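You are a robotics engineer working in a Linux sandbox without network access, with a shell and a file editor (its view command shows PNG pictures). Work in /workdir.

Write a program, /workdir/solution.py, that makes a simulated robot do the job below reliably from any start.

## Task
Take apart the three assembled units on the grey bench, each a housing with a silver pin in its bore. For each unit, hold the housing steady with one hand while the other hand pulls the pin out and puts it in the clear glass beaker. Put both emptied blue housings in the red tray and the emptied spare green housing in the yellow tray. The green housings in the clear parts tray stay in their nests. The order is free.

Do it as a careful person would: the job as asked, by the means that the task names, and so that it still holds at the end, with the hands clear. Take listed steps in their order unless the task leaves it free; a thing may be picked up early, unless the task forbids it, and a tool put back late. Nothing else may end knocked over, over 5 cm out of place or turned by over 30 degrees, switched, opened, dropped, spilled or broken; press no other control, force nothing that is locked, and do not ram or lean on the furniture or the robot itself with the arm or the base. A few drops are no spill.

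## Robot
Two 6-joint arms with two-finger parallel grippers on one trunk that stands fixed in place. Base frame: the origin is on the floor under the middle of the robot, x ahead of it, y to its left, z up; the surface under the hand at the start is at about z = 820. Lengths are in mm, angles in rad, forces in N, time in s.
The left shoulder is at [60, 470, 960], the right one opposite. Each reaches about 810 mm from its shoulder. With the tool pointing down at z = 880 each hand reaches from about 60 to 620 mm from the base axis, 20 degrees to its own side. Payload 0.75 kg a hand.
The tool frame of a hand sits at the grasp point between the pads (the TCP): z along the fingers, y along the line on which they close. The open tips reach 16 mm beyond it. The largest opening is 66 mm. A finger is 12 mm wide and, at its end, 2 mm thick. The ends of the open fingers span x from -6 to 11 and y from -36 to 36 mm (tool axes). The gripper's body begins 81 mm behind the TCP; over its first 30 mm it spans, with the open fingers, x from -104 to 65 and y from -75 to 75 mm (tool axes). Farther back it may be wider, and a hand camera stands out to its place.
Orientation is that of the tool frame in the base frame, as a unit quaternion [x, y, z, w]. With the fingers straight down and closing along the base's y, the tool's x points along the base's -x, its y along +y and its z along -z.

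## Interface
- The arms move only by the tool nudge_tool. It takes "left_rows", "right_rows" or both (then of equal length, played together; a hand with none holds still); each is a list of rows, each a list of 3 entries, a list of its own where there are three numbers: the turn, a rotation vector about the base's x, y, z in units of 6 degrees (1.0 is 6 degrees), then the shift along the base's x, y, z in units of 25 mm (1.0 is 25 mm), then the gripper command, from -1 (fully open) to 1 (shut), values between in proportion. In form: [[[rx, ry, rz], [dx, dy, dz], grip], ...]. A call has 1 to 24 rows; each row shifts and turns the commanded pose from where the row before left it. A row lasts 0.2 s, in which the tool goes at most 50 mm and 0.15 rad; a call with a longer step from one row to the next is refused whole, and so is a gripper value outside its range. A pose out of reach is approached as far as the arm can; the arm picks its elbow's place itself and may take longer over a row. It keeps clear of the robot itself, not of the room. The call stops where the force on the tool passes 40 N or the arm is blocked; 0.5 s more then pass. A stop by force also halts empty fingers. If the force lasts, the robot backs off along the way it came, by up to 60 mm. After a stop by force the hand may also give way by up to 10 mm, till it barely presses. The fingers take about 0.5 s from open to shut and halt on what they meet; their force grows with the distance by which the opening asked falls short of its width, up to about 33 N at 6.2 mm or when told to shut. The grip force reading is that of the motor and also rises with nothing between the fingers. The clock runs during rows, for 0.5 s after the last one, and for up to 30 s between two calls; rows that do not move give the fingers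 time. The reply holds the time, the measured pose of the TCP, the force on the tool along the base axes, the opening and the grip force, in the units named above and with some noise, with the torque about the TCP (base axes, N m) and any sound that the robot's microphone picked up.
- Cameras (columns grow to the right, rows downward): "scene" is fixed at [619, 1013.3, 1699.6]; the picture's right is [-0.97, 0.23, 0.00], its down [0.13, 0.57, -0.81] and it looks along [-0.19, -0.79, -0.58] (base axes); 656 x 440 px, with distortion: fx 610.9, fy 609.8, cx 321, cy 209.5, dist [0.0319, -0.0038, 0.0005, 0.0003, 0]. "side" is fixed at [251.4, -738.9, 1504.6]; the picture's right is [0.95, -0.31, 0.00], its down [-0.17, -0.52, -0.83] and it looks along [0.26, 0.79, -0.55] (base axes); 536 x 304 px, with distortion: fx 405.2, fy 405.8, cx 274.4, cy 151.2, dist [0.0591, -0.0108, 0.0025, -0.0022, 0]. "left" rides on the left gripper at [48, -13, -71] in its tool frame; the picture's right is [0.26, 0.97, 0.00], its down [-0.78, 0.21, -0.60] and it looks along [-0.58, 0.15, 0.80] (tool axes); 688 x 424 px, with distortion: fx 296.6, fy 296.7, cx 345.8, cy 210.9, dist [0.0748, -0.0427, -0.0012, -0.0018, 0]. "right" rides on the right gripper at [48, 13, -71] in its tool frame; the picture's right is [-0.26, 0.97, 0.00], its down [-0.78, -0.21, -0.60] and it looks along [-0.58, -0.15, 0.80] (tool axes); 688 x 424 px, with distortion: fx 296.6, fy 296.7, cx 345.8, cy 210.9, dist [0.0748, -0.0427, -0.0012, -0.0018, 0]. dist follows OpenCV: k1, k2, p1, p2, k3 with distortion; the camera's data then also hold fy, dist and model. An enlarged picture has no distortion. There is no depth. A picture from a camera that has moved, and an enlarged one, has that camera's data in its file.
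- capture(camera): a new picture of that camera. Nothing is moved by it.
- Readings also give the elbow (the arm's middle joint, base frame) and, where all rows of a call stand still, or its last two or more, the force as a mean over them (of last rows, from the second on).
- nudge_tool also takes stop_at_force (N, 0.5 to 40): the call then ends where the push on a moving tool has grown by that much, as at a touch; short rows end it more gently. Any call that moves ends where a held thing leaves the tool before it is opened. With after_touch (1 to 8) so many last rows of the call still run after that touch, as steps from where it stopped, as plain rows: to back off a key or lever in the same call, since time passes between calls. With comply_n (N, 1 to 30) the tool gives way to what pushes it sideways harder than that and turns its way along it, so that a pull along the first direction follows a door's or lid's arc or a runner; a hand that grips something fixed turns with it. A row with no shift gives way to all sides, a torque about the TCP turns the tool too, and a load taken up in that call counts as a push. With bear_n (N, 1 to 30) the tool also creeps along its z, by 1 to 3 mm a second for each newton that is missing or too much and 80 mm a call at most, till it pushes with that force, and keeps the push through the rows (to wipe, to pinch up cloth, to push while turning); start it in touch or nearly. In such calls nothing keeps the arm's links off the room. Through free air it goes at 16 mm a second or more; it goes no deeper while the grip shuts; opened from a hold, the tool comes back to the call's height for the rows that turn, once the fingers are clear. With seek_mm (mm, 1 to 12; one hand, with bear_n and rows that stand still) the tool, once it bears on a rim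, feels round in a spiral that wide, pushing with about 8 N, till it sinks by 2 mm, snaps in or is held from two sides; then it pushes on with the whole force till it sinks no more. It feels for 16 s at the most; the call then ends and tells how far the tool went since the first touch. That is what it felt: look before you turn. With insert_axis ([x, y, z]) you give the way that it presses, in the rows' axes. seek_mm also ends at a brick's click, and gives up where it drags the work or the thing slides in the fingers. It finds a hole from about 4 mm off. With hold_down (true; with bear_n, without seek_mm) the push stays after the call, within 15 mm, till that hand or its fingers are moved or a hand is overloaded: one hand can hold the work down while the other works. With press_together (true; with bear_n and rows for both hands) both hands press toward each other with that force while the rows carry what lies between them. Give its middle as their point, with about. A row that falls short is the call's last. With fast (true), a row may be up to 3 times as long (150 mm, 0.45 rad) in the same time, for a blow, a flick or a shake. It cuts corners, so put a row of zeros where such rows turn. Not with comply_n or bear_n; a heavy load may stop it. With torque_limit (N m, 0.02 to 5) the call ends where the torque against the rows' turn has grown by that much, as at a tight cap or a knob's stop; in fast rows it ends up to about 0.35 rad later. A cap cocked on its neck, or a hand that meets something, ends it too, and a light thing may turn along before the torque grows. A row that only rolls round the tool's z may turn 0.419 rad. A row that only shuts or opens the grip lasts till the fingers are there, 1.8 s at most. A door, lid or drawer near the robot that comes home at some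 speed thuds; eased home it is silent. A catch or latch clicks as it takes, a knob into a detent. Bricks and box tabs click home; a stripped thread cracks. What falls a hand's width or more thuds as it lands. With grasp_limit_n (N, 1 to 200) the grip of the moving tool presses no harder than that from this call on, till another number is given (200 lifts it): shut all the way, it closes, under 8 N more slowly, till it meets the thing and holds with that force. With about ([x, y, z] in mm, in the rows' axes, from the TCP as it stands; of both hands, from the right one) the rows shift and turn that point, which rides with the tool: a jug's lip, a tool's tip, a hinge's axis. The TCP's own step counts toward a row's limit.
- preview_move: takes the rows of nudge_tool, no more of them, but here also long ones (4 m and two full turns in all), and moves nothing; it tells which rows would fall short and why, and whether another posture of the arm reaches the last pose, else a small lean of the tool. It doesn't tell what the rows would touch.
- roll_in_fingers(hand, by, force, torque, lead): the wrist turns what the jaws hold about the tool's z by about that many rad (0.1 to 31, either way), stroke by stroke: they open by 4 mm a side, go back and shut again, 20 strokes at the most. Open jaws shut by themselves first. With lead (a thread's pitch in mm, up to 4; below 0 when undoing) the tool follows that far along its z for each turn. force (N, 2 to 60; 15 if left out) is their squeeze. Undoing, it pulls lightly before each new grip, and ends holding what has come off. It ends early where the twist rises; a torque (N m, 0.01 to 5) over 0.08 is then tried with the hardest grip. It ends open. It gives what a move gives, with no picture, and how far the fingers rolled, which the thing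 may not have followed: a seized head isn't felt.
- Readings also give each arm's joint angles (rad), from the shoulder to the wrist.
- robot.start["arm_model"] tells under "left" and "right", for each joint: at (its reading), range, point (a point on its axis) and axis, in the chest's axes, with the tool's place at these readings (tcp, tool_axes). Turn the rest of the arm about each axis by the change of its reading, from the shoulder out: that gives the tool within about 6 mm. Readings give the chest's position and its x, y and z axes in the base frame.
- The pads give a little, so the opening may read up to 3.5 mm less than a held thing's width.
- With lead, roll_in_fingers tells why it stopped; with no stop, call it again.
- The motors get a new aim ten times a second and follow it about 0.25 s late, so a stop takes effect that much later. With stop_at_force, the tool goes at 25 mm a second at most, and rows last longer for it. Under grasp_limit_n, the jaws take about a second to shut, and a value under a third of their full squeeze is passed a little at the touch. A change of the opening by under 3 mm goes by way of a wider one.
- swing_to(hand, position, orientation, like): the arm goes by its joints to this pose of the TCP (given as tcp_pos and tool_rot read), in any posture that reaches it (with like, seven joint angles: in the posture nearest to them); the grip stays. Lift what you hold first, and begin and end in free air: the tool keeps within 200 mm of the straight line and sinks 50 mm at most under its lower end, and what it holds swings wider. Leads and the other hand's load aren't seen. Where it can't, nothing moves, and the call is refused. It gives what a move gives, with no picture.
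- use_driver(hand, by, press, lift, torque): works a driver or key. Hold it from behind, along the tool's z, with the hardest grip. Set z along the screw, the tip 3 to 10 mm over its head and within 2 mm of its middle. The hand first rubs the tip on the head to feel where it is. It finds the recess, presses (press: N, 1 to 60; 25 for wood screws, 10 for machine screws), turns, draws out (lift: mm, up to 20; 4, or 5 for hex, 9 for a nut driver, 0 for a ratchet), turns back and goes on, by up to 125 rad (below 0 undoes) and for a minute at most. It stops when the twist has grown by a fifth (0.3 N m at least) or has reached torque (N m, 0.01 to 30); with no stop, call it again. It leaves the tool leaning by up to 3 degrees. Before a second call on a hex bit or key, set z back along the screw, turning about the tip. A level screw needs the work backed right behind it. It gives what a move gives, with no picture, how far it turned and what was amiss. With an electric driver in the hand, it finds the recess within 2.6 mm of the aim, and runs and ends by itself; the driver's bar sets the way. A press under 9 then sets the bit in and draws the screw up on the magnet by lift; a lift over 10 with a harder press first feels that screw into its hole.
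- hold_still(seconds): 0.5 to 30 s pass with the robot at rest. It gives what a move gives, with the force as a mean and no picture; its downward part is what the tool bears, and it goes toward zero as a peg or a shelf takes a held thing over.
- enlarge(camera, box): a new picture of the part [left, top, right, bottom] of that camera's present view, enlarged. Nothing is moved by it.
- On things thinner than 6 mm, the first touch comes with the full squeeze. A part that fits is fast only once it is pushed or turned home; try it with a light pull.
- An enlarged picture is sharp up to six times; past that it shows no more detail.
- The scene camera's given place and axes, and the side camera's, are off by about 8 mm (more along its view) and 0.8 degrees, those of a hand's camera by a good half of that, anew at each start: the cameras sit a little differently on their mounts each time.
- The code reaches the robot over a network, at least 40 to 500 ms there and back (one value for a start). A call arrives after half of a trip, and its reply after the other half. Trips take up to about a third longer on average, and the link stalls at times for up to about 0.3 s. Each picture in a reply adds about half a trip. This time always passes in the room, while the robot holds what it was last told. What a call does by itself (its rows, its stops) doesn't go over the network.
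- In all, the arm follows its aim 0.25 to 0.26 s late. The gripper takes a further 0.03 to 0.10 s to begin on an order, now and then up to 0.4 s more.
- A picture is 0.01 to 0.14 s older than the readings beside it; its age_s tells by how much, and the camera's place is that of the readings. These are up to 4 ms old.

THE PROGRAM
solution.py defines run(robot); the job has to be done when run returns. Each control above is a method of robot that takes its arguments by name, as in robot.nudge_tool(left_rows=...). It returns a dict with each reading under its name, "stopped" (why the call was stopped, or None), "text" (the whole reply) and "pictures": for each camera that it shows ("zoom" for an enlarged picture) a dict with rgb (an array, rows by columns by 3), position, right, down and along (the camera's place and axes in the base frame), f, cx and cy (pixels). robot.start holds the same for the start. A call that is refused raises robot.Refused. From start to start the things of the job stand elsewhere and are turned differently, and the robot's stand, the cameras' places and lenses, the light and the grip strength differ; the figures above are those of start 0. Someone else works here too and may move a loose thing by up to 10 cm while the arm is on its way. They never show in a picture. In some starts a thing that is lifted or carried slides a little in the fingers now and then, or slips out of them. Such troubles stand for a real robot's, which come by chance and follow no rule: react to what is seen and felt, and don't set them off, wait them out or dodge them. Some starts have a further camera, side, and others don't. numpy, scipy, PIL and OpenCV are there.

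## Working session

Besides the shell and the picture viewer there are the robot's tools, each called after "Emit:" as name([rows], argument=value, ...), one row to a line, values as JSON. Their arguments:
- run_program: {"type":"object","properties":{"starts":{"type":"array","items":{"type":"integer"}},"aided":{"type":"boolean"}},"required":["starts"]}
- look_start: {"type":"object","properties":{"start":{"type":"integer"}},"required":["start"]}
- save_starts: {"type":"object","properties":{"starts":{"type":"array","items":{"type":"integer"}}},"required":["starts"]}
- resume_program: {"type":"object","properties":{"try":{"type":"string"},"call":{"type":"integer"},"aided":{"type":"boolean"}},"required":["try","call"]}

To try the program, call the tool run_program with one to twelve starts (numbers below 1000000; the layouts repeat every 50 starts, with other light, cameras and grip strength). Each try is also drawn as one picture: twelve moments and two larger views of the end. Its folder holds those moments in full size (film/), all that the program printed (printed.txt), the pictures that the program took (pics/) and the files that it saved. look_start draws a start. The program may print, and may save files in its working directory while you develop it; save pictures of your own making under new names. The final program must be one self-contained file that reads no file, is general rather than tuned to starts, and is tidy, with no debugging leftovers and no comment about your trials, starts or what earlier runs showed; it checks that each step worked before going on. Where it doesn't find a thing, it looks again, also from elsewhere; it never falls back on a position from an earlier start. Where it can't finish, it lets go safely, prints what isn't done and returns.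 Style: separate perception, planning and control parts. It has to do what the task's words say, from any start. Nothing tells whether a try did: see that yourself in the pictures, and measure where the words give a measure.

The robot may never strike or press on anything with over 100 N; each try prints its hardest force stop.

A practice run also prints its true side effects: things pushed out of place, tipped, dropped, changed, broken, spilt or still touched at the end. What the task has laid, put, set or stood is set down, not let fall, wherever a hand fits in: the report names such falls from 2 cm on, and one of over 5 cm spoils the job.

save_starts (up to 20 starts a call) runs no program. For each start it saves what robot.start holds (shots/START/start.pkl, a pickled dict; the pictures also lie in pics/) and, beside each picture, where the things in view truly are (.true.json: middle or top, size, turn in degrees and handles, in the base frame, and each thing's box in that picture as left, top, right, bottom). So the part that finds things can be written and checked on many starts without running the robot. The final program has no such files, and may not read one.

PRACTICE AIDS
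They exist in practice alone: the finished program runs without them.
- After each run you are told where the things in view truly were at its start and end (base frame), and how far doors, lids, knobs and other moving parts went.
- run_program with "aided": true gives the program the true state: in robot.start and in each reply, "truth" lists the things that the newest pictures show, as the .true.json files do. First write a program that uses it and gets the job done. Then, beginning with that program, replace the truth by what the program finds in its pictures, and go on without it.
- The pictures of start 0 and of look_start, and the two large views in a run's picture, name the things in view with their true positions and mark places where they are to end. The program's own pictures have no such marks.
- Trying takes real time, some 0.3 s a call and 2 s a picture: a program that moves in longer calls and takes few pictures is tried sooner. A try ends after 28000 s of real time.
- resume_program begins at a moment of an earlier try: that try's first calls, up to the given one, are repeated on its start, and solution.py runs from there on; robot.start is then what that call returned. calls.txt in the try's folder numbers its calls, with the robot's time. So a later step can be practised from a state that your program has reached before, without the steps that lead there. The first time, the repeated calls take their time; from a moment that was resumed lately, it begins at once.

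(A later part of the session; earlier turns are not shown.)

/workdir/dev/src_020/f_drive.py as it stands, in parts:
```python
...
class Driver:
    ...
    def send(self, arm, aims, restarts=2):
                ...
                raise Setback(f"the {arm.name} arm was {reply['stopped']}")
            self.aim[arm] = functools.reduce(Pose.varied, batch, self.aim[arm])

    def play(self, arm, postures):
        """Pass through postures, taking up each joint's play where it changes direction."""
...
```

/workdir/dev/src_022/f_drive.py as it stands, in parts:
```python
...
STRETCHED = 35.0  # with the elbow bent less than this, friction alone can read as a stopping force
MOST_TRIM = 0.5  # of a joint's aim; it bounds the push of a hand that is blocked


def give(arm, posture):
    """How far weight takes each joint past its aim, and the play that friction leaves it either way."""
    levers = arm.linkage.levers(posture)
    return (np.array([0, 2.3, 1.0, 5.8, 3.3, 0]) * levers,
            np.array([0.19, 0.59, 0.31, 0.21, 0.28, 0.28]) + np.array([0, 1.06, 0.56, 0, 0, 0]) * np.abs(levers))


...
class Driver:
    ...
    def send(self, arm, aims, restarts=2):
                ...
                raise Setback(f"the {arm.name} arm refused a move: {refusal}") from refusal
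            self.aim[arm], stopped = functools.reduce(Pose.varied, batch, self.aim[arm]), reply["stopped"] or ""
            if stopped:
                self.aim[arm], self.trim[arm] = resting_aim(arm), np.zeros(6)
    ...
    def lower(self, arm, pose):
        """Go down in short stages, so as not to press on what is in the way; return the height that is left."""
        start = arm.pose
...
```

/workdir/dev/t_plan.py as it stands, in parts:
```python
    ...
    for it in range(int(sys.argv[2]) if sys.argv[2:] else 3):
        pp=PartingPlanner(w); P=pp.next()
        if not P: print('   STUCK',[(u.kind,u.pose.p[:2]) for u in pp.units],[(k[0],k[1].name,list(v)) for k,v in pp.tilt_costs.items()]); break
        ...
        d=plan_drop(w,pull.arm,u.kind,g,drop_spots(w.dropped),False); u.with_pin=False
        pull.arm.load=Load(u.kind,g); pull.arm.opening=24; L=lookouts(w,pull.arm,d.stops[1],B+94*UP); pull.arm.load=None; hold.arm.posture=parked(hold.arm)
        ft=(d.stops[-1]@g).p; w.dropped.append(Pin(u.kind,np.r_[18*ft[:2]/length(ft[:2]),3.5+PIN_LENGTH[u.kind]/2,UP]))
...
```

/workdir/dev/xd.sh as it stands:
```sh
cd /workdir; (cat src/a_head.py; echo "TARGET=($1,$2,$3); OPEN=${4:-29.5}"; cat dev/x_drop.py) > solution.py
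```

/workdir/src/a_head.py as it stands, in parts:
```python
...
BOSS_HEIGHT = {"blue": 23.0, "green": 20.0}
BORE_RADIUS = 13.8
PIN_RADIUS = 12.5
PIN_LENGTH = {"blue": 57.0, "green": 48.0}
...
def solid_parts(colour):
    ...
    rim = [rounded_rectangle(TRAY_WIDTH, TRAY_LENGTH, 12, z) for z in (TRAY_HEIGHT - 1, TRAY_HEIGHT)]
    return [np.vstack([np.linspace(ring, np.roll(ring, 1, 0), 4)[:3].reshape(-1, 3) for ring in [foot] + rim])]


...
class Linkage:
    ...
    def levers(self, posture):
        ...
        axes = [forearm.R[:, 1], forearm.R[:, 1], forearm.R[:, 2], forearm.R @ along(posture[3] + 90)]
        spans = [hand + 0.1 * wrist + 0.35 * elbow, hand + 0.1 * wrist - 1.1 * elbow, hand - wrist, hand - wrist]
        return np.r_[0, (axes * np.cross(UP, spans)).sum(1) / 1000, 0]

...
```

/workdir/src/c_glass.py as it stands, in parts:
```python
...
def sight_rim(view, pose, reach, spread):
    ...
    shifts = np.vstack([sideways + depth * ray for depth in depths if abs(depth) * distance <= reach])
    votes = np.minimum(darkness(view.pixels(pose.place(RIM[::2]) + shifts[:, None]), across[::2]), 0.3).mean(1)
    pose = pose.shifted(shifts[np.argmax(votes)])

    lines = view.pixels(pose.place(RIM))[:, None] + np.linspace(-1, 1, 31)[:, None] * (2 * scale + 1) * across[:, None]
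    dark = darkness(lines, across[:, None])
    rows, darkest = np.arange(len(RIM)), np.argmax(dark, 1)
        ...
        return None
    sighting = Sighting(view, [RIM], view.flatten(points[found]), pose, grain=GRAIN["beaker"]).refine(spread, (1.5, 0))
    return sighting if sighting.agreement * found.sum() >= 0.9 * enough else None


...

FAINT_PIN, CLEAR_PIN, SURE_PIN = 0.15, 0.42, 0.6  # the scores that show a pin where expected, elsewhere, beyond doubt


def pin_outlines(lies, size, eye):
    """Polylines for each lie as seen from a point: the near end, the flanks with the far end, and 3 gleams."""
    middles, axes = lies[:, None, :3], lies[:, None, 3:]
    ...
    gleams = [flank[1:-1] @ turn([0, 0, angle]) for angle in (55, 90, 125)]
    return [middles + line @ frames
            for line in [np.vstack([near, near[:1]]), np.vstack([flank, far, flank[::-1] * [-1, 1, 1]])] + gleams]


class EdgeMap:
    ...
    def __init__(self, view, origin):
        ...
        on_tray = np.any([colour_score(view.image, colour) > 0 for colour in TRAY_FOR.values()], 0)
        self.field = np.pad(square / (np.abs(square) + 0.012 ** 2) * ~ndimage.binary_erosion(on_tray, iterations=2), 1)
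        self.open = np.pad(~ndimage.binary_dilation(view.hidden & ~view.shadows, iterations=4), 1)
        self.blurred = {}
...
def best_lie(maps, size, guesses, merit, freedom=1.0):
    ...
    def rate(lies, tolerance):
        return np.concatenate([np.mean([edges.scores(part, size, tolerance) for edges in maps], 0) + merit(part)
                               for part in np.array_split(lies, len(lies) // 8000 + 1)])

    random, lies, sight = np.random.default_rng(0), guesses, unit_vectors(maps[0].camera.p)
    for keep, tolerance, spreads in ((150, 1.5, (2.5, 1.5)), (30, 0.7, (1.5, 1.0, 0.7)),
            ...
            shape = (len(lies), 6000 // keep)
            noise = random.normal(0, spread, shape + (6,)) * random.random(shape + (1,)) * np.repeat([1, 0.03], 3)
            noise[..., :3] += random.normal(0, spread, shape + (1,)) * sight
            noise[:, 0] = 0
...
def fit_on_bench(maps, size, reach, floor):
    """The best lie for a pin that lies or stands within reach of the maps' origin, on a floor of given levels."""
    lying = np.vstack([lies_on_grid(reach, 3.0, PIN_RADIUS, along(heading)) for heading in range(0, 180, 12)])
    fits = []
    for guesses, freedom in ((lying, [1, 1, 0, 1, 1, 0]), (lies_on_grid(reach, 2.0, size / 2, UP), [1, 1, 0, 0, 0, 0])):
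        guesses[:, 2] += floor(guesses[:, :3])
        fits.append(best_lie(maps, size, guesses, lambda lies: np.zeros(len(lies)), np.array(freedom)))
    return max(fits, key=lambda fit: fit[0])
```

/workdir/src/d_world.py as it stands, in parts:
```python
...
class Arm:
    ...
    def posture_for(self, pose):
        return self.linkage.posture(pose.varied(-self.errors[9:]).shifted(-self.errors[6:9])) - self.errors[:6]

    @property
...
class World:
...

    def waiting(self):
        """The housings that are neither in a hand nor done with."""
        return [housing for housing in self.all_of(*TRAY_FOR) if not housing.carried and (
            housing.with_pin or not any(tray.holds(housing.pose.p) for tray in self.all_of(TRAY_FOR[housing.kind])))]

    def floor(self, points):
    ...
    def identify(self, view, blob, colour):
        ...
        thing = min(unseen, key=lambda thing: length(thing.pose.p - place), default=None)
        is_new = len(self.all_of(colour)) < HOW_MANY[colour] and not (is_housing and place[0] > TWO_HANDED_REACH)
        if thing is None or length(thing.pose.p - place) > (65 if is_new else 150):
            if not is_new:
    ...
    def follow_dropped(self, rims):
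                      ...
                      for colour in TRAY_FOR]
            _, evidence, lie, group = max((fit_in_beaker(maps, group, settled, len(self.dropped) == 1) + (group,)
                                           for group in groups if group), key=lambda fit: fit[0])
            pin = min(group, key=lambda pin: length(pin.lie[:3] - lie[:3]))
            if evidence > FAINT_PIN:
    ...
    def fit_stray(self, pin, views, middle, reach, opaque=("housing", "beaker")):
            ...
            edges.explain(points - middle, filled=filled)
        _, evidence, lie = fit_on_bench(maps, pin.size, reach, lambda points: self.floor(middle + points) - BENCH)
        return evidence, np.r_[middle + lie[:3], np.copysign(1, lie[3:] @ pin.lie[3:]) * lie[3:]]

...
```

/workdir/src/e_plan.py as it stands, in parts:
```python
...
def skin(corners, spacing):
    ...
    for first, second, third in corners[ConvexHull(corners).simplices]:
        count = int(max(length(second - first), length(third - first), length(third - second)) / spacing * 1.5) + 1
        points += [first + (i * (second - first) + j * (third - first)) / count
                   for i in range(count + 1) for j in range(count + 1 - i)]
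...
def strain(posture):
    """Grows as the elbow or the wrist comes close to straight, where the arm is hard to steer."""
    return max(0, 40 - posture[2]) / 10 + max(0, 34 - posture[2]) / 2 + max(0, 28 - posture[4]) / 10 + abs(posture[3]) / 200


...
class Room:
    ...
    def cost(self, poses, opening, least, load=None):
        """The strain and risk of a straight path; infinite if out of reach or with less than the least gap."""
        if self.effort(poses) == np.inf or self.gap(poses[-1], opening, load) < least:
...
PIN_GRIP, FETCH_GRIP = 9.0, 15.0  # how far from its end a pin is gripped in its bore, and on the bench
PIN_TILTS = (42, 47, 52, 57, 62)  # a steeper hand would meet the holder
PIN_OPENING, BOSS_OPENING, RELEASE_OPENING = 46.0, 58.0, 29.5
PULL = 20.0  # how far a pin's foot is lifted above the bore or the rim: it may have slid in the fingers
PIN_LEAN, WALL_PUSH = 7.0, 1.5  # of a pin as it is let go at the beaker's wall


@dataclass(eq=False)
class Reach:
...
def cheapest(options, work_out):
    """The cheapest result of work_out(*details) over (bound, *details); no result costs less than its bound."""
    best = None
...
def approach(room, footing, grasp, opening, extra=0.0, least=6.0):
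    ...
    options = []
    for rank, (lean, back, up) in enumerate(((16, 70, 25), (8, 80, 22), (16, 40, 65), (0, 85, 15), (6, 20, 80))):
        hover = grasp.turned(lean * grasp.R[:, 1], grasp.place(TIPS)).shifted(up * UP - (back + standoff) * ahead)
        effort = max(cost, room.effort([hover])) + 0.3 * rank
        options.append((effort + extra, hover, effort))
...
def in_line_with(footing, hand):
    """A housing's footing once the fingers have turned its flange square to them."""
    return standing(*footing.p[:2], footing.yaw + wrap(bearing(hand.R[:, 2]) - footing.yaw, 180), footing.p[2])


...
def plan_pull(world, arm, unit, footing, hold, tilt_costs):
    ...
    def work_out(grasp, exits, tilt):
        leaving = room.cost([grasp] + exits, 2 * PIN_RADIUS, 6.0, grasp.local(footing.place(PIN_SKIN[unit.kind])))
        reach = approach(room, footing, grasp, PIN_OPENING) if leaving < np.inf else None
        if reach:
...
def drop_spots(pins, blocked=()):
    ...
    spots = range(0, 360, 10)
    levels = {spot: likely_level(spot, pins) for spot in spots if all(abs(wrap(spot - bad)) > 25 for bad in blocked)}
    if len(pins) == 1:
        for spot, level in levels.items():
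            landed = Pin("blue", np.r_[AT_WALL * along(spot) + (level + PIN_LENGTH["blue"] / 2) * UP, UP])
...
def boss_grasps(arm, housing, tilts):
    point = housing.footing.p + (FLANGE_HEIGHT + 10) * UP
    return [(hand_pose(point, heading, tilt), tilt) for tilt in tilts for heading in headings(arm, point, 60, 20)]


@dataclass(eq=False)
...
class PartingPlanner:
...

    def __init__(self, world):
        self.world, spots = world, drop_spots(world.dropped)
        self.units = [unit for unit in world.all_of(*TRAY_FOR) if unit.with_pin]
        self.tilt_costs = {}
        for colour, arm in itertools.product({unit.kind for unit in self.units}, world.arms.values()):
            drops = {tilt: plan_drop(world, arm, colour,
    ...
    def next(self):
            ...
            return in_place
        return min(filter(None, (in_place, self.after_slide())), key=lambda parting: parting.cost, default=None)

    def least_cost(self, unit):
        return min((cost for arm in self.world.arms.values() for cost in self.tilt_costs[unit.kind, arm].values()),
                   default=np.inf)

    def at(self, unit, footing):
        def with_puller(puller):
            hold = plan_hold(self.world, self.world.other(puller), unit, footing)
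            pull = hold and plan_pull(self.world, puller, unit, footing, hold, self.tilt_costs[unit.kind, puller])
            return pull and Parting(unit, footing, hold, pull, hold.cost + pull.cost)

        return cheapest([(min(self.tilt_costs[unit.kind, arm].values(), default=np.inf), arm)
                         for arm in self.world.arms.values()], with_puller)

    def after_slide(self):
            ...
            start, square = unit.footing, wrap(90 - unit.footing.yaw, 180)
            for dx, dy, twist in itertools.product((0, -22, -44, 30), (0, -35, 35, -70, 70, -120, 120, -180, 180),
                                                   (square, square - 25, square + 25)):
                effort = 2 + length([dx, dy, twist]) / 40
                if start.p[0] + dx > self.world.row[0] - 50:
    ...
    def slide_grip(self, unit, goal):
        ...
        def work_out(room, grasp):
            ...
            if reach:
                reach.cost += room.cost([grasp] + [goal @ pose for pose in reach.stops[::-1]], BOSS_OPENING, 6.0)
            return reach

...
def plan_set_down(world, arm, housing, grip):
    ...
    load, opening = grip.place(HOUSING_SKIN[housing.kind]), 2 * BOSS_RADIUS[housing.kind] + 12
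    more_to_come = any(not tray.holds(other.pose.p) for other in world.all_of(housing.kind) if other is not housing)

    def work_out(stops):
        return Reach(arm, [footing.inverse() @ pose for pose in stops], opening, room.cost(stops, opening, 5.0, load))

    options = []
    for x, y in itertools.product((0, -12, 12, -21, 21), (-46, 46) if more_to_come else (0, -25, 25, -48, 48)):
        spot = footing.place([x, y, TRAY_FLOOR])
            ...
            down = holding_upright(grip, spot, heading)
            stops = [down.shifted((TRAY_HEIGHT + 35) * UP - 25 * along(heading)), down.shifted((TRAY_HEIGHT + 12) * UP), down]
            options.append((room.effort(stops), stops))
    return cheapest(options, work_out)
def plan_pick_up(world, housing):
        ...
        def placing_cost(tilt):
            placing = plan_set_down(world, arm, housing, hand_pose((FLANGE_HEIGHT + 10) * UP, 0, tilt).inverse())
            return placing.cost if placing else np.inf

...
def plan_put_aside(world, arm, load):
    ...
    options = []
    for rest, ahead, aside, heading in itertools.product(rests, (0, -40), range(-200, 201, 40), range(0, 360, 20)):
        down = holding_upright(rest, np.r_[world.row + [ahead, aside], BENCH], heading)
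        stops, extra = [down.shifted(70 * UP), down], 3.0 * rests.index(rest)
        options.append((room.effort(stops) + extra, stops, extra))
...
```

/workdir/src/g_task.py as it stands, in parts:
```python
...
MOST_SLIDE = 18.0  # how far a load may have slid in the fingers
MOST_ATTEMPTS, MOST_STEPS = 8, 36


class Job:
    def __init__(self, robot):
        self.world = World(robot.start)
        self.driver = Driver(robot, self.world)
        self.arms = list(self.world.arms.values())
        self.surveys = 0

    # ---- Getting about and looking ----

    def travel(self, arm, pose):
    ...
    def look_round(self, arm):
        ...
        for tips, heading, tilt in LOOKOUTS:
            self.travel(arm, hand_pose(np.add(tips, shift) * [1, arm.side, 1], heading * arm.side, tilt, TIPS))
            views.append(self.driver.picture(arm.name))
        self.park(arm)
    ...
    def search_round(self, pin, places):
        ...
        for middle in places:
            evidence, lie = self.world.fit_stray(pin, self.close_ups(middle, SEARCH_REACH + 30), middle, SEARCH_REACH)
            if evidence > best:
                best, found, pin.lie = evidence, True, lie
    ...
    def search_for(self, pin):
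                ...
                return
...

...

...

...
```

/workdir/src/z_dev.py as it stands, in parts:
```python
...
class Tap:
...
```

```bash
cd /workdir; cp -r src dev/src_024; python - <<'E'
import sys; sys.path.insert(0,'dev'); from ed import *
edit('src/a_head.py',
 ("BORE_RADIUS = 13.8\n",""),
 ("""    return [np.vstack([np.linspace(ring, np.roll(ring, 1, 0), 4)[:3].reshape(-1, 3) for ring in [foot] + rim])]
""","""    rings = [np.linspace(ring, np.roll(ring, 1, 0), 4)[:3].reshape(-1, 3) for ring in [foot] + rim]
    return [np.vstack(rings)]
"""),
 ("""        spans = [hand + 0.1 * wrist + 0.35 * elbow, hand + 0.1 * wrist - 1.1 * elbow, hand - wrist, hand - wrist]
""","""        spans = [hand + 0.1 * wrist + 0.35 * elbow, hand + 0.1 * wrist - 1.1 * elbow] + [hand - wrist] * 2
"""))
edit('src/c_glass.py',
 ("""    votes = np.minimum(darkness(view.pixels(pose.place(RIM[::2]) + shifts[:, None]), across[::2]), 0.3).mean(1)
""","""    rings = view.pixels(pose.place(RIM[::2]) + shifts[:, None])
    votes = np.minimum(darkness(rings, across[::2]), 0.3).mean(1)
"""),
 ("""    lines = view.pixels(pose.place(RIM))[:, None] + np.linspace(-1, 1, 31)[:, None] * (2 * scale + 1) * across[:, None]
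""","""    offsets = np.linspace(-1, 1, 31)[:, None] * (2 * scale + 1)
    lines = view.pixels(pose.place(RIM))[:, None] + offsets * across[:, None]
"""),
 ("""    sighting = Sighting(view, [RIM], view.flatten(points[found]), pose, grain=GRAIN["beaker"]).refine(spread, (1.5, 0))
""","""    sighting = Sighting(view, [RIM], view.flatten(points[found]), pose, grain=GRAIN["beaker"])
    sighting.refine(spread, (1.5, 0))
"""),
 ("""FAINT_PIN, CLEAR_PIN, SURE_PIN = 0.15, 0.42, 0.6  # the scores that show a pin where expected, elsewhere, beyond doubt
""","""FAINT_PIN = 0.15  # the score that confirms a pin where one is expected
CLEAR_PIN = 0.42  # the score that shows a pin elsewhere
SURE_PIN = 0.6  # the score that ends a search
"""),
 ("""Polylines for each lie as seen from a point: the near end, the flanks with the far end, and 3 gleams.""","""Polylines for each lie, seen from a point: the near end, the flanks with the far end, and gleams."""),
 ("""    return [middles + line @ frames
            for line in [np.vstack([near, near[:1]]), np.vstack([flank, far, flank[::-1] * [-1, 1, 1]])] + gleams]
""","""    lines = [np.vstack([near, near[:1]]), np.vstack([flank, far, flank[::-1] * [-1, 1, 1]])] + gleams
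    return [middles + line @ frames for line in lines]
"""),
 ("""        self.field = np.pad(square / (np.abs(square) + 0.012 ** 2) * ~ndimage.binary_erosion(on_tray, iterations=2), 1)
""","""        off_tray = ~ndimage.binary_erosion(on_tray, iterations=2)
        self.field = np.pad(square / (np.abs(square) + 0.012 ** 2) * off_tray, 1)
"""),
 ("""        return np.concatenate([np.mean([edges.scores(part, size, tolerance) for edges in maps], 0) + merit(part)
                               for part in np.array_split(lies, len(lies) // 8000 + 1)])
""","""        return np.concatenate([
            np.mean([edges.scores(part, size, tolerance) for edges in maps], 0) + merit(part)
            for part in np.array_split(lies, len(lies) // 8000 + 1)])
"""),
 ("""            noise = random.normal(0, spread, shape + (6,)) * random.random(shape + (1,)) * np.repeat([1, 0.03], 3)
""","""            noise = random.normal(0, spread, shape + (6,)) * np.repeat([1, 0.03], 3)
            noise *= random.random(shape + (1,))
"""),
 ("""The best lie for a pin that lies or stands within reach of the maps' origin, on a floor of given levels.""","""The best lie for a pin that lies or stands within reach of the maps' origin, on a given floor."""),
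 ("""    lying = np.vstack([lies_on_grid(reach, 3.0, PIN_RADIUS, along(heading)) for heading in range(0, 180, 12)])
    fits = []
    for guesses, freedom in ((lying, [1, 1, 0, 1, 1, 0]), (lies_on_grid(reach, 2.0, size / 2, UP), [1, 1, 0, 0, 0, 0])):
""","""    lying = np.vstack([lies_on_grid(reach, 3.0, PIN_RADIUS, along(heading)) for heading in range(0, 180, 12)])
    upright = lies_on_grid(reach, 2.0, size / 2, UP)
    fits = []
    for guesses, freedom in ((lying, [1, 1, 0, 1, 1, 0]), (upright, [1, 1, 0, 0, 0, 0])):
"""))
edit('src/d_world.py',
 ("""        return self.linkage.posture(pose.varied(-self.errors[9:]).shifted(-self.errors[6:9])) - self.errors[:6]
""","""        tool = pose.varied(-self.errors[9:]).shifted(-self.errors[6:9])
        return self.linkage.posture(tool) - self.errors[:6]
"""),
 ("""    def waiting(self):
        \"\"\"The housings that are neither in a hand nor done with.\"\"\"
        return [housing for housing in self.all_of(*TRAY_FOR) if not housing.carried and (
            housing.with_pin or not any(tray.holds(housing.pose.p) for tray in self.all_of(TRAY_FOR[housing.kind])))]
""","""    def in_its_tray(self, housing):
        return any(tray.holds(housing.pose.p) for tray in self.all_of(TRAY_FOR[housing.kind]))

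    def waiting(self):
        \"\"\"The housings that are neither in a hand nor done with.\"\"\"
        return [housing for housing in self.all_of(*TRAY_FOR)
                if not housing.carried and (housing.with_pin or not self.in_its_tray(housing))]
"""),
 ("""        is_new = len(self.all_of(colour)) < HOW_MANY[colour] and not (is_housing and place[0] > TWO_HANDED_REACH)
""","""        is_new = colour in self.missing() and not (is_housing and place[0] > TWO_HANDED_REACH)
"""),
 ("""            _, evidence, lie, group = max((fit_in_beaker(maps, group, settled, len(self.dropped) == 1) + (group,)
                                           for group in groups if group), key=lambda fit: fit[0])
""","""            fits = [(*fit_in_beaker(maps, group, settled, len(self.dropped) == 1), group)
                    for group in groups if group]
            _, evidence, lie, group = max(fits, key=lambda fit: fit[0])
"""),
 ("""        _, evidence, lie = fit_on_bench(maps, pin.size, reach, lambda points: self.floor(middle + points) - BENCH)
""","""        _, evidence, lie = fit_on_bench(maps, pin.size, reach, lambda at: self.floor(middle + at) - BENCH)
"""))
edit('src/e_plan.py',
 ("""        count = int(max(length(second - first), length(third - first), length(third - second)) / spacing * 1.5) + 1
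""","""        longest = max(length(second - first), length(third - first), length(third - second))
        count = int(longest / spacing * 1.5) + 1
"""),
 ("""    return max(0, 40 - posture[2]) / 10 + max(0, 34 - posture[2]) / 2 + max(0, 28 - posture[4]) / 10 + abs(posture[3]) / 200
""","""    elbow, roll, pitch = posture[2:5]
    return max(0, 40 - elbow) / 10 + max(0, 34 - elbow) / 2 + max(0, 28 - pitch) / 10 + abs(roll) / 200
"""),
 ("The strain and risk of a straight path; infinite if out of reach or with less than the least gap.","The strain and risk of a straight path; infinite if it is out of reach or too narrow."),
 ("The cheapest result of work_out(*details) over (bound, *details); no result costs less than its bound.","The cheapest work_out(*details) over options (bound, *details); none costs less than its bound."),
 ("""    for rank, (lean, back, up) in enumerate(((16, 70, 25), (8, 80, 22), (16, 40, 65), (0, 85, 15), (6, 20, 80))):
        hover = grasp.turned(lean * grasp.R[:, 1], grasp.place(TIPS)).shifted(up * UP - (back + standoff) * ahead)
""","""    for rank, (lean, back, up) in enumerate(HOVERS):
        hover = grasp.turned(lean * grasp.R[:, 1], grasp.place(TIPS))
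        hover = hover.shifted(up * UP - (back + standoff) * ahead)
"""),
 ("""PIN_LEAN, WALL_PUSH = 7.0, 1.5  # of a pin as it is let go at the beaker's wall
""","""PIN_LEAN, WALL_PUSH = 7.0, 1.5  # of a pin as it is let go at the beaker's wall
# How a hand that looks at a thing before gripping it is leant, drawn back and raised; the best comes first.
HOVERS = ((16, 70, 25), (8, 80, 22), (16, 40, 65), (0, 85, 15), (6, 20, 80))
"""),
 ("""    return standing(*footing.p[:2], footing.yaw + wrap(bearing(hand.R[:, 2]) - footing.yaw, 180), footing.p[2])
""","""    yaw = footing.yaw + wrap(bearing(hand.R[:, 2]) - footing.yaw, 180)
    return standing(*footing.p[:2], yaw, footing.p[2])
"""),
 ("""        leaving = room.cost([grasp] + exits, 2 * PIN_RADIUS, 6.0, grasp.local(footing.place(PIN_SKIN[unit.kind])))
""","""        pin = grasp.local(footing.place(PIN_SKIN[unit.kind]))
        leaving = room.cost([grasp] + exits, 2 * PIN_RADIUS, 6.0, pin)
"""),
 ("""    levels = {spot: likely_level(spot, pins) for spot in spots if all(abs(wrap(spot - bad)) > 25 for bad in blocked)}
""","""    levels = {spot: likely_level(spot, pins) for spot in spots
              if all(abs(wrap(spot - bad)) > 25 for bad in blocked)}
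"""),
 ("""    return [(hand_pose(point, heading, tilt), tilt) for tilt in tilts for heading in headings(arm, point, 60, 20)]
""","""    return [(hand_pose(point, heading, tilt), tilt)
            for tilt in tilts for heading in headings(arm, point, 60, 20)]
"""),
 ("""    def __init__(self, world):
        self.world, spots = world, drop_spots(world.dropped)
        self.units = [unit for unit in world.all_of(*TRAY_FOR) if unit.with_pin]
        self.tilt_costs = {}
""","""    def __init__(self, world, units):
        self.world, self.units, self.tilt_costs = world, units, {}
        spots = drop_spots(world.dropped)
"""),
 ("""        return min(filter(None, (in_place, self.after_slide())), key=lambda parting: parting.cost, default=None)
""","""        partings = filter(None, (in_place, self.after_slide()))
        return min(partings, key=lambda parting: parting.cost, default=None)
"""),
 ("""        return min((cost for arm in self.world.arms.values() for cost in self.tilt_costs[unit.kind, arm].values()),
                   default=np.inf)
""","""        return min(self.least_cost_with(unit, arm) for arm in self.world.arms.values())

    def least_cost_with(self, unit, puller):
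        return min(self.tilt_costs[unit.kind, puller].values(), default=np.inf)
"""),
 ("""            pull = hold and plan_pull(self.world, puller, unit, footing, hold, self.tilt_costs[unit.kind, puller])
""","""            tilt_costs = self.tilt_costs[unit.kind, puller]
            pull = hold and plan_pull(self.world, puller, unit, footing, hold, tilt_costs)
"""),
 ("""        return cheapest([(min(self.tilt_costs[unit.kind, arm].values(), default=np.inf), arm)
                         for arm in self.world.arms.values()], with_puller)
""","""        options = [(self.least_cost_with(unit, arm), arm) for arm in self.world.arms.values()]
        return cheapest(options, with_puller)
"""),
 ("""            for dx, dy, twist in itertools.product((0, -22, -44, 30), (0, -35, 35, -70, 70, -120, 120, -180, 180),
                                                   (square, square - 25, square + 25)):
""","""            for dx, dy, twist in itertools.product(SLIDES_AHEAD, SLIDES_ASIDE, square + np.array([0, -25, 25])):
"""),
 ("""# How a hand that looks""","""SLIDES_AHEAD, SLIDES_ASIDE = (0, -22, -44, 30), (0, -35, 35, -70, 70, -120, 120, -180, 180)
# How a hand that looks"""),
 ("""                reach.cost += room.cost([grasp] + [goal @ pose for pose in reach.stops[::-1]], BOSS_OPENING, 6.0)
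""","""                onward = [grasp] + [goal @ pose for pose in reach.stops[::-1]]
                reach.cost += room.cost(onward, BOSS_OPENING, 6.0)
"""),
 ("""    more_to_come = any(not tray.holds(other.pose.p) for other in world.all_of(housing.kind) if other is not housing)
""","""    last = all(world.in_its_tray(other) for other in world.all_of(housing.kind) if other is not housing)
"""),
 ("""        return Reach(arm, [footing.inverse() @ pose for pose in stops], opening, room.cost(stops, opening, 5.0, load))
""","""        cost = room.cost(stops, opening, 5.0, load)
        return Reach(arm, [footing.inverse() @ pose for pose in stops], opening, cost)
"""),
 ("""itertools.product((0, -12, 12, -21, 21), (-46, 46) if more_to_come else (0, -25, 25, -48, 48)):""","""itertools.product((0, -12, 12, -21, 21), (0, -25, 25, -48, 48) if last else (-46, 46)):"""),
 ("""            stops = [down.shifted((TRAY_HEIGHT + 35) * UP - 25 * along(heading)), down.shifted((TRAY_HEIGHT + 12) * UP), down]
""","""            above = down.shifted((TRAY_HEIGHT + 12) * UP)
            stops = [above.shifted(23 * UP - 25 * along(heading)), above, down]
"""),
 ("""            placing = plan_set_down(world, arm, housing, hand_pose((FLANGE_HEIGHT + 10) * UP, 0, tilt).inverse())
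""","""            placing = plan_set_down(world, arm, housing, hand_pose(BOSS_GRIP * UP, 0, tilt).inverse())
"""),
 ("housing.footing.p + (FLANGE_HEIGHT + 10) * UP","housing.footing.p + BOSS_GRIP * UP"),
 ("""PIN_TILTS = (""","""BOSS_GRIP = FLANGE_HEIGHT + 10  # how high a housing is gripped to be moved
PIN_TILTS = ("""),
 ("""    for rest, ahead, aside, heading in itertools.product(rests, (0, -40), range(-200, 201, 40), range(0, 360, 20)):
""","""    for rest, ahead, aside, heading in itertools.product(
            rests, (0, -40), range(-200, 201, 40), range(0, 360, 20)):
"""))
edit('src/f_drive.py',
 ("""MOST_TRIM = 0.5  # of a joint's aim; it bounds the push of a hand that is blocked
""","""MOST_TRIM = 0.5  # of a joint's aim; it bounds the push of a hand that is blocked
SAG_PER_LEVER = np.array([0, 2.3, 1.0, 5.8, 3.3, 0])
PLAY, PLAY_PER_LEVER = np.array([0.19, 0.59, 0.31, 0.21, 0.28, 0.28]), np.array([0, 1.06, 0.56, 0, 0, 0])
"""),
 ("""    return (np.array([0, 2.3, 1.0, 5.8, 3.3, 0]) * levers,
            np.array([0.19, 0.59, 0.31, 0.21, 0.28, 0.28]) + np.array([0, 1.06, 0.56, 0, 0, 0]) * np.abs(levers))
""","""    return SAG_PER_LEVER * levers, PLAY + PLAY_PER_LEVER * np.abs(levers)
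"""),
 ("""            self.aim[arm], stopped = functools.reduce(Pose.varied, batch, self.aim[arm]), reply["stopped"] or ""
""","""            self.aim[arm] = functools.reduce(Pose.varied, batch, self.aim[arm])
            stopped = reply["stopped"] or ""
"""),
 ("Go down in short stages, so as not to press on what is in the way; return the height that is left.","Go down in short stages, so as not to press on what is in the way; return the height left."))
edit('src/g_task.py',
 ("""            self.travel(arm, hand_pose(np.add(tips, shift) * [1, arm.side, 1], heading * arm.side, tilt, TIPS))
""","""            place = np.add(tips, shift) * [1, arm.side, 1]
            self.travel(arm, hand_pose(place, heading * arm.side, tilt, TIPS))
"""),
 ("""            evidence, lie = self.world.fit_stray(pin, self.close_ups(middle, SEARCH_REACH + 30), middle, SEARCH_REACH)
""","""            views = self.close_ups(middle, SEARCH_REACH + 30)
            evidence, lie = self.world.fit_stray(pin, views, middle, SEARCH_REACH)
"""),
 ("""        pin.located = self.search_round(pin, [place] + sorted(SEARCH_PLACES, key=lambda other: length(other - place)))
""","""        farther = sorted(SEARCH_PLACES, key=lambda other: length(other - place))
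        pin.located = self.search_round(pin, [place] + farther)
"""),
 ("""        unit.base = unit.base.turned(wrap(in_line_with(unit.footing, reach.arm.pose).yaw - unit.pose.yaw) * UP, unit.base.p)
""","""        twist = wrap(in_line_with(unit.footing, reach.arm.pose).yaw - unit.pose.yaw)
        unit.base = unit.base.turned(twist * UP, unit.base.p)
"""),
 ("""    def take_apart(self, _units):
        parting = PartingPlanner(self.world).next()
""","""    def take_apart(self, units):
        \"\"\"Take one of these units apart, or first slide it to where both hands have room.\"\"\"
        parting = PartingPlanner(self.world, units).next()
"""),
 ("""MOST_ATTEMPTS, MOST_STEPS = 8, 36

""","""MOST_ATTEMPTS, MOST_STEPS = 8, 36


@contextlib.contextmanager
def going_on():
    \"\"\"Report a step that has failed, if only because a picture could not be evaluated, and go on.\"\"\"
    try:
        yield
    except (Setback, ValueError, cv2.error) as setback:
        print("Setback:", setback)

"""),
 ("""        for _ in range(MOST_STEPS):
            with contextlib.suppress(Setback):
""","""        for _ in range(MOST_STEPS):
            with going_on():
"""),
 ("""        for arm in self.arms * 2:
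            with contextlib.suppress(Setback):
""","""        for arm in self.arms * 2:
            with going_on():
"""))
E
sed -i 's/PartingPlanner(w)/PartingPlanner(w,[u for u in w.all_of("blue","green") if u.with_pin])/; s/parked(hold.arm)/parked(w,hold.arm)/' dev/t_plan.py
awk 'length>110{print FILENAME":"FNR": "length}' src/[a-y]_*.py; dev/mk.sh
cat > dev/t_look.py <<'E'
exec(open('/workdir/dev/load.py').read())
for s in (0,1,2):
  w=true_world(s)
  for arm in w.arms.values():
    for shift in LOOKOUT_SHIFTS:
        out=[]
        for tips,heading,tilt in LOOKOUTS:
            p=arm.posture_for(hand_pose(np.add(tips,shift)*[1,arm.side,1],heading*arm.side,tilt,TIPS))
            r=route(w,arm,p); out.append((allowed(p),len(r),round(strain(p),1))); arm.posture=p
        arm.posture=parked(w,arm)
        print(s,arm.name,shift,out)
E
OMP_NUM_THREADS=1 timeout 200 python dev/t_look.py | head -6; OMP_NUM_THREADS=1 timeout 300 python dev/t_plan.py "[0,7]"
```

```text
src/e_plan.py:501: 112
2491 solution.py
0 left (0, 0, 0) [(True, 10, np.float64(0.0)), (True, 8, np.float64(0.0)), (True, 14, np.float64(0.1))]
0 left (45, 35, 15) [(True, 10, np.float64(0.0)), (True, 8, np.float64(0.0)), (True, 14, np.float64(0.1))]
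0 left (-30, -35, 30) [(True, 11, np.float64(0.0)), (True, 8, np.float64(0.1)), (True, 13, np.float64(0.1))]
0 right (0, 0, 0) [(True, 10, np.float64(0.0)), (True, 8, np.float64(0.0)), (True, 14, np.float64(0.1))]
0 right (45, 35, 15) [(True, 10, np.float64(0.0)), (True, 8, np.float64(0.0)), (True, 14, np.float64(0.1))]
0 right (-30, -35, 30) [(True, 11, np.float64(0.0)), (True, 8, np.float64(0.1)), (True, 13, np.float64(0.1))]
0 beaker [569.   1.] [692, 693]
   blue  hold R t46 e107 | pull L t47 e44 | drop L t54 e38 f46  L2 | pick R t31 e88 set R t31 e41
   blue  hold R t46 e90 | pull L t47 e75 | drop L t41 e43 f50  L2 | pick R t22 e58 set R t22 e49
   green hold R t46 e60 | pull L t47 e101 | drop L t47 e43 f62  L2 | pick L t12 e67 set L t12 e69
7 beaker [644.  37.] [727, 773]
   blue  hold R t46 e91 | pull L t52 e58 | drop L t58 e37 f48  L2 | pick R t31 e69 set R t31 e41
   blue  hold R t46 e69 | pull L t52 e84 | drop L t50 e34 f52  L2 | pick R t39 e52 set R t39 e45
   green hold R t46 e40 | pull L t52 e103 | drop L t46 e34 f60  L2 | pick L t12 e67 set L t12 e56
```

```bash
cd /workdir; python - <<'E'
import sys; sys.path.insert(0,'dev'); from ed import *
edit('src/e_plan.py',
 ("""            for dx, dy, twist in itertools.product(SLIDES_AHEAD, SLIDES_ASIDE, square + np.array([0, -25, 25])):
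""","""            twists = (square, square - 25, square + 25)
            for dx, dy, twist in itertools.product(SLIDES_AHEAD, SLIDES_ASIDE, twists):
"""))
edit('src/z_dev.py',("NOSIDE = True","NOSIDE = False"),("SAB = dict(pin=0, housing=0)","SAB = dict(pin=2, housing=0)"),
 ("if 'SETBACK' in l or 'SOUND' in l or","if 'SOUND' in l or"))
E
dev/mk.sh
```

```text
2492 solution.py
```

Emit:
run_program(starts=[53,50,54,58,59,25], aided=true)

```text
start 53: the program ran to its end; ended at 1668 s after 710 calls; force stops 0; side effects: none; picture: runs/025_start53/film.png
truly, at the start (base frame, mm): bearing housing middle [360.0, -150.0, 831.0], turned -90.0 degrees; aluminium pin middle [360.0, -150.0, 848.0], turned -90.0 degrees; lab beaker middle [485.0, 1.0, 867.0], turned -91.0 degrees; bearing housing middle [360.0, -20.0, 831.0], turned -90.0 degrees; aluminium pin middle [360.0, -20.0, 848.0], turned -90.0 degrees; spare bearing housing middle [360.0, 110.0, 830.0], turned -90.0 degrees; short aluminium pin middle [360.0, 110.0, 844.0], turned -90.0 degrees; reject tray middle [514.0, -178.0, 837.0], turned -8.0 degrees; hold tray middle [594.0, 172.0, 837.0], turned -121.0 degrees; inspect button middle [555.0, 312.0, 880.0], slid to -0.0 (shut 0.0, open 4.0); laptop power plug middle [540.0, -347.0, 865.0], turned 90.0 degrees
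truly, at the end (base frame, mm): bearing housing middle [522.0, -132.0, 835.0], turned -99.0 degrees; aluminium pin middle [523.0, -125.0, 869.0], turned -99.0 degrees; lab beaker middle [489.0, -2.0, 867.0], turned -90.0 degrees; bearing housing middle [511.0, -205.0, 835.0], turned -97.0 degrees; aluminium pin middle [499.0, -18.0, 852.0], turned -81.0 degrees; spare bearing housing middle [575.0, 184.0, 834.0], turned -71.0 degrees; short aluminium pin middle [580.0, 171.0, 868.0], turned -66.0 degrees; reject tray middle [514.0, -178.0, 837.0], turned -8.0 degrees; hold tray middle [594.0, 172.0, 837.0], turned -121.0 degrees; laptop power plug middle [540.0, -347.0, 865.0], turned 90.0 degrees; inspect button middle [555.0, 312.0, 880.0], slid to -0.0 (shut 0.0, open 4.0); camera data plug middle [540.0, -433.0, 877.0], turned 90.0 degrees; recipe dial middle [555.0, 367.0, 880.0], turned to -45.0 degrees (shut -45.0, open 45.0); beacon switch middle [555.0, 422.0, 880.0], turned to 90.0 degrees (shut 0.0, open 90.0)
truly, parts that move: inspect button slides from 0 (shut) to 4 (open) mm: -0 at the start, -0 to -0 on the way, -0 at the end; recipe dial turns from -45 (shut) to 45 (open) degrees: -45 at the start, -45 to -45 on the way, -45 at the end; beacon switch turns from 0 (shut) to 90 (open) degrees: 90 at the start, 90 to 90 on the way, 90 at the end; camera switch turns from 0 (shut) to 90 (open) degrees: 90 at the start, 90 to 90 on the way, 90 at the end
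Setback: the left hand lost its load
Setback: the right hand lost its load
Not done: a pin fell and is not in the beaker
Not done: a pin fell and is not in the beaker
PINS ['r128 z49 t17', 'r19 z32 t0', 'r195 z48 t0']
['[37] SABOTAGE pin [ 363.9 -152.8  857.9]']

start 50: the program ran to its end; ended at 1225 s after 526 calls; force stops 0; side effects: none; picture: runs/025_start50/film.png
truly, at the start (base frame, mm): bearing housing middle [360.0, -150.0, 831.0], turned -90.0 degrees; aluminium pin middle [360.0, -150.0, 848.0], turned -90.0 degrees; lab beaker middle [569.0, 2.0, 867.0], turned 123.0 degrees; bearing housing middle [360.0, -20.0, 831.0], turned -90.0 degrees; aluminium pin middle [360.0, -20.0, 848.0], turned -90.0 degrees; spare bearing housing middle [360.0, 110.0, 830.0], turned -90.0 degrees; short aluminium pin middle [360.0, 110.0, 844.0], turned -90.0 degrees; reject tray middle [622.0, -177.0, 837.0], turned -10.0 degrees; hold tray middle [478.0, 173.0, 837.0], turned -177.0 degrees; inspect button middle [555.0, 312.0, 880.0], slid to -0.0 (shut 0.0, open 4.0); laptop power plug middle [540.0, -347.0, 865.0], turned 90.0 degrees
truly, at the end (base frame, mm): bearing housing middle [644.0, -133.0, 835.0], turned 174.0 degrees; aluminium pin middle [582.0, 18.0, 852.0], turned -99.0 degrees; lab beaker middle [575.0, 3.0, 867.0], turned 117.0 degrees; bearing housing middle [617.0, -202.0, 835.0], turned -120.0 degrees; aluminium pin middle [582.0, -12.0, 852.0], turned -53.0 degrees; spare bearing housing middle [480.0, 150.0, 834.0], turned -76.0 degrees; short aluminium pin middle [361.0, 110.0, 844.0], turned -82.0 degrees; reject tray middle [622.0, -177.0, 837.0], turned -10.0 degrees; hold tray middle [478.0, 173.0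, 837.0], turned -177.0 degrees; laptop power plug middle [540.0, -347.0, 865.0], turned 90.0 degrees; inspect button middle [555.0, 312.0, 880.0], slid to -0.0 (shut 0.0, open 4.0); camera data plug middle [540.0, -433.0, 877.0], turned 90.0 degrees; recipe dial middle [555.0, 367.0, 880.0], turned to -45.0 degrees (shut -45.0, open 45.0); beacon switch middle [555.0, 422.0, 880.0], turned to 90.0 degrees (shut 0.0, open 90.0)
truly, parts that move: inspect button slides from 0 (shut) to 4 (open) mm: -0 at the start, -0 to -0 on the way, -0 at the end; recipe dial turns from -45 (shut) to 45 (open) degrees: -45 at the start, -45 to -45 on the way, -45 at the end; beacon switch turns from 0 (shut) to 90 (open) degrees: 90 at the start, 90 to 90 on the way, 90 at the end; camera switch turns from 0 (shut) to 90 (open) degrees: 90 at the start, 90 to 90 on the way, 90 at the end
Setback: the left hand lost its load
Setback: the left hand lost its load
Not done: a pin fell and is not in the beaker
PINS ['r17 z32 t180', 'r17 z32 t0', 'r239 z24 t0']
['[35] SABOTAGE pin [ 362.5 -119.6  894.7]', '[299] SABOTAGE pin [363.1 109.9 856.4]']

start 54: the program ran to its end; ended at 809 s after 412 calls; force stops 0; side effects: none; picture: runs/025_start54/film.png
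truly, at the start (base frame, mm): bearing housing middle [410.0, -150.0, 831.0], turned -90.0 degrees; aluminium pin middle [410.0, -150.0, 848.0], turned -90.0 degrees; lab beaker middle [529.0, -56.0, 867.0], turned -62.0 degrees; bearing housing middle [410.0, -20.0, 831.0], turned -90.0 degrees; aluminium pin middle [410.0, -20.0, 848.0], turned -90.0 degrees; spare bearing housing middle [410.0, 110.0, 830.0], turned -90.0 degrees; short aluminium pin middle [410.0, 110.0, 844.0], turned -90.0 degrees; reject tray middle [696.0, -208.0, 837.0], turned 2.0 degrees; hold tray middle [623.0, 134.0, 837.0], turned 117.0 degrees
truly, at the end (base frame, mm): bearing housing middle [688.0, -255.0, 835.0], turned 167.0 degrees; aluminium pin middle [534.0, -43.0, 877.0], turned 157.0 degrees; lab beaker middle [532.0, -58.0, 867.0], turned -64.0 degrees; bearing housing middle [684.0, -185.0, 835.0], turned -77.0 degrees; aluminium pin middle [541.0, -76.0, 853.0], turned -82.0 degrees; spare bearing housing middle [603.0, 123.0, 834.0], turned -29.0 degrees; reject tray middle [696.0, -208.0, 837.0], turned 2.0 degrees; hold tray middle [623.0, 134.0, 837.0], turned 117.0 degrees
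truly, parts that move: inspect button slides from 0 (shut) to 4 (open) mm: -0 at the start, -0 to -0 on the way, -0 at the end; recipe dial turns from -45 (shut) to 45 (open) degrees: -45 at the start, -45 to -45 on the way, -45 at the end; beacon switch turns from 0 (shut) to 90 (open) degrees: 90 at the start, 90 to 90 on the way, 90 at the end; camera switch turns from 0 (shut) to 90 (open) degrees: 90 at the start, 90 to 90 on the way, 90 at the end
Setback: the left hand lost its load
Setback: the right hand lost its load
Setback: the green housing is no longer before the left hand
PINS ['r15 z57 t173', 'r20 z33 t0', 'r5 z16 t90']
['[43] SABOTAGE pin [466.7 -38.5 944.2]', "[44] SOUND ['heard: thud']", '[301] SABOTAGE pin [532.2 -71.9 932.7]']

start 58: the program ran to its end; ended at 521 s after 288 calls; force stops 0; side effects: beaker was pushed out of place; picture: runs/025_start58/film.png
truly, at the start (base frame, mm): bearing housing middle [360.0, -100.0, 831.0], turned -90.0 degrees; aluminium pin middle [360.0, -100.0, 848.0], turned -90.0 degrees; lab beaker middle [507.0, 22.0, 867.0], turned 85.0 degrees; bearing housing middle [360.0, 30.0, 831.0], turned -90.0 degrees; aluminium pin middle [360.0, 30.0, 848.0], turned -90.0 degrees; spare bearing housing middle [360.0, 160.0, 830.0], turned -90.0 degrees; short aluminium pin middle [360.0, 160.0, 844.0], turned -90.0 degrees; reject tray middle [641.0, -106.0, 837.0], turned 9.0 degrees; hold tray middle [592.0, 189.0, 837.0], turned 110.0 degrees; laptop power plug middle [540.0, -297.0, 865.0], turned 90.0 degrees; inspect button middle [555.0, 362.0, 880.0], slid to -0.0 (shut 0.0, open 4.0); recipe dial middle [555.0, 417.0, 880.0], turned to -45.0 degrees (shut -45.0, open 45.0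); camera data plug middle [540.0, -383.0, 877.0], turned 90.0 degrees
truly, at the end (base frame, mm): bearing housing middle [639.0, -154.0, 835.0], turned -71.0 degrees; aluminium pin middle [497.0, -14.0, 849.0], turned 36.0 degrees; lab beaker middle [498.0, -15.0, 867.0], turned 134.0 degrees; bearing housing middle [638.0, -84.0, 835.0], turned -57.0 degrees; aluminium pin middle [511.0, -29.0, 887.0], turned -64.0 degrees; spare bearing housing middle [569.0, 180.0, 834.0], turned -76.0 degrees; short aluminium pin middle [506.0, 2.0, 887.0], turned -92.0 degrees; reject tray middle [641.0, -106.0, 837.0], turned 9.0 degrees; hold tray middle [592.0, 189.0, 837.0], turned 110.0 degrees; laptop power plug middle [540.0, -297.0, 865.0], turned 90.0 degrees; camera data plug middle [540.0, -383.0, 877.0], turned 90.0 degrees; inspect button middle [555.0, 362.0, 880.0], slid to -0.0 (shut 0.0, open 4.0); recipe dial middle [555.0, 417.0, 880.0], turned to -45.0 degrees (shut -45.0, open 45.0)
truly, parts that move: inspect button slides from 0 (shut) to 4 (open) mm: -0 at the start, -0 to -0 on the way, -0 at the end; recipe dial turns from -45 (shut) to 45 (open) degrees: -45 at the start, -45 to -45 on the way, -45 at the end; beacon switch turns from 0 (shut) to 90 (open) degrees: 90 at the start, 90 to 90 on the way, 90 at the end; camera switch turns from 0 (shut) to 90 (open) degrees: 90 at the start, 90 to 90 on the way, 90 at the end
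Setback: the left hand lost its load
Setback: the left hand lost its load
PINS ['r1 z29 t119', 'r19 z67 t2', 'r19 z67 t14']
['[43] SABOTAGE pin [519.1  88.1 962.7]', "[44] SOUND ['heard: thud']", '[169] SABOTAGE pin [496.5 -21.  934.3]']

start 59: the program ran to its end; ended at 407 s after 252 calls; force stops 1, the hardest at 40 N; side effects: none; picture: runs/025_start59/film.png
truly, at the start (base frame, mm): bearing housing middle [360.0, -100.0, 831.0], turned -90.0 degrees; aluminium pin middle [360.0, -100.0, 848.0], turned -90.0 degrees; lab beaker middle [639.0, 15.0, 867.0], turned 18.0 degrees; bearing housing middle [360.0, 30.0, 831.0], turned -90.0 degrees; aluminium pin middle [360.0, 30.0, 848.0], turned -90.0 degrees; spare bearing housing middle [360.0, 160.0, 830.0], turned -90.0 degrees; short aluminium pin middle [360.0, 160.0, 844.0], turned -90.0 degrees; reject tray middle [551.0, -148.0, 837.0], turned 103.0 degrees; hold tray middle [545.0, 216.0, 837.0], turned 82.0 degrees; inspect button middle [555.0, 362.0, 880.0], slid to -0.0 (shut 0.0, open 4.0); recipe dial middle [555.0, 417.0, 880.0], turned to -45.0 degrees (shut -45.0, open 45.0); laptop power plug middle [540.0, -297.0, 865.0], turned 90.0 degrees; beacon switch middle [555.0, 472.0, 880.0], turned to 90.0 degrees (shut 0.0, open 90.0)
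truly, at the end (base frame, mm): bearing housing middle [509.0, -157.0, 835.0], turned -87.0 degrees; aluminium pin middle [656.0, 9.0, 852.0], turned -42.0 degrees; lab beaker middle [660.0, 9.0, 867.0], turned 17.0 degrees; bearing housing middle [577.0, -142.0, 835.0], turned -119.0 degrees; aluminium pin middle [678.0, 15.0, 908.0], turned -27.0 degrees; spare bearing housing middle [522.0, 219.0, 834.0], turned -77.0 degrees; short aluminium pin middle [648.0, -2.0, 905.0], turned -40.0 degrees; reject tray middle [551.0, -148.0, 837.0], turned 103.0 degrees; hold tray middle [545.0, 216.0, 837.0], turned 82.0 degrees; laptop power plug middle [540.0, -297.0, 865.0], turned 90.0 degrees; camera data plug middle [540.0, -383.0, 877.0], turned 90.0 degrees; inspect button middle [555.0, 362.0, 880.0], slid to -0.0 (shut 0.0, open 4.0); recipe dial middle [555.0, 417.0, 880.0], turned to -45.0 degrees (shut -45.0, open 45.0); beacon switch middle [555.0, 472.0, 880.0], turned to 90.0 degrees (shut 0.0, open 90.0)
truly, parts that move: inspect button slides from 0 (shut) to 4 (open) mm: -0 at the start, -0 to -0 on the way, -0 at the end; recipe dial turns from -45 (shut) to 45 (open) degrees: -45 at the start, -45 to -45 on the way, -45 at the end; beacon switch turns from 0 (shut) to 90 (open) degrees: 90 at the start, 90 to 90 on the way, 90 at the end; camera switch turns from 0 (shut) to 90 (open) degrees: 90 at the start, 90 to 90 on the way, 90 at the end
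Setback: the left hand lost its load
Setback: the pin meets another in the beaker
Setback: the left hand lost its load
Setback: the green housing is no longer before the left hand
PINS ['r4 z32 t0', 'r19 z88 t16', 'r16 z85 t7']
['[43] SABOTAGE pin [652.8  15.2 930.3]', "[44] SOUND ['heard: thud']", '[113] STOP stopped in row 2 (left hand): the force on the tool passed its limit ', '[203] SABOTAGE pin [652.    7.4 920.5]']

start 25: the program ran to its end; ended at 677 s after 327 calls; force stops 0; side effects: none; picture: runs/025_start25/film.png
truly, at the start (base frame, mm): bearing housing middle [410.0, -200.0, 831.0], turned -90.0 degrees; aluminium pin middle [410.0, -200.0, 848.0], turned -90.0 degrees; lab beaker middle [674.0, -68.0, 867.0], turned 124.0 degrees; bearing housing middle [410.0, -70.0, 831.0], turned -90.0 degrees; aluminium pin middle [410.0, -70.0, 848.0], turned -90.0 degrees; spare bearing housing middle [410.0, 60.0, 830.0], turned -90.0 degrees; short aluminium pin middle [410.0, 60.0, 844.0], turned -90.0 degrees; reject tray middle [612.0, -232.0, 837.0], turned 96.0 degrees; hold tray middle [581.0, 92.0, 837.0], turned 83.0 degrees; laptop power plug middle [590.0, -397.0, 865.0], turned 90.0 degrees; inspect button middle [605.0, 262.0, 880.0], slid to -0.0 (shut 0.0, open 4.0)
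truly, at the end (base frame, mm): bearing housing middle [639.0, -230.0, 835.0], turned -125.0 degrees; aluminium pin middle [649.0, -89.0, 889.0], turned -130.0 degrees; lab beaker middle [667.0, -86.0, 867.0], turned 106.0 degrees; bearing housing middle [568.0, -237.0, 835.0], turned -101.0 degrees; spare bearing housing middle [557.0, 95.0, 834.0], turned -59.0 degrees; short aluminium pin middle [672.0, -104.0, 883.0], turned -142.0 degrees; reject tray middle [612.0, -232.0, 837.0], turned 96.0 degrees; hold tray middle [581.0, 92.0, 837.0], turned 83.0 degrees
truly, parts that move: inspect button slides from 0 (shut) to 4 (open) mm: -0 at the start, -0 to -0 on the way, -0 at the end; recipe dial turns from -45 (shut) to 45 (open) degrees: -45 at the start, -45 to -45 on the way, -45 at the end; beacon switch turns from 0 (shut) to 90 (open) degrees: 90 at the start, 90 to 90 on the way, 90 at the end; camera switch turns from 0 (shut) to 90 (open) degrees: 90 at the start, 90 to 90 on the way, 90 at the end
Setback: the right hand lost its load
Setback: the right hand lost its load
Setback: the pin meets another in the beaker
PINS ['r19 z63 t177', 'r18 z69 t8', 'r2 z29 t60']
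['[35] SABOTAGE pin [ 399.6 -105.2  896.4]', '[141] SABOTAGE pin [519.5 -95.7 891.6]']
```

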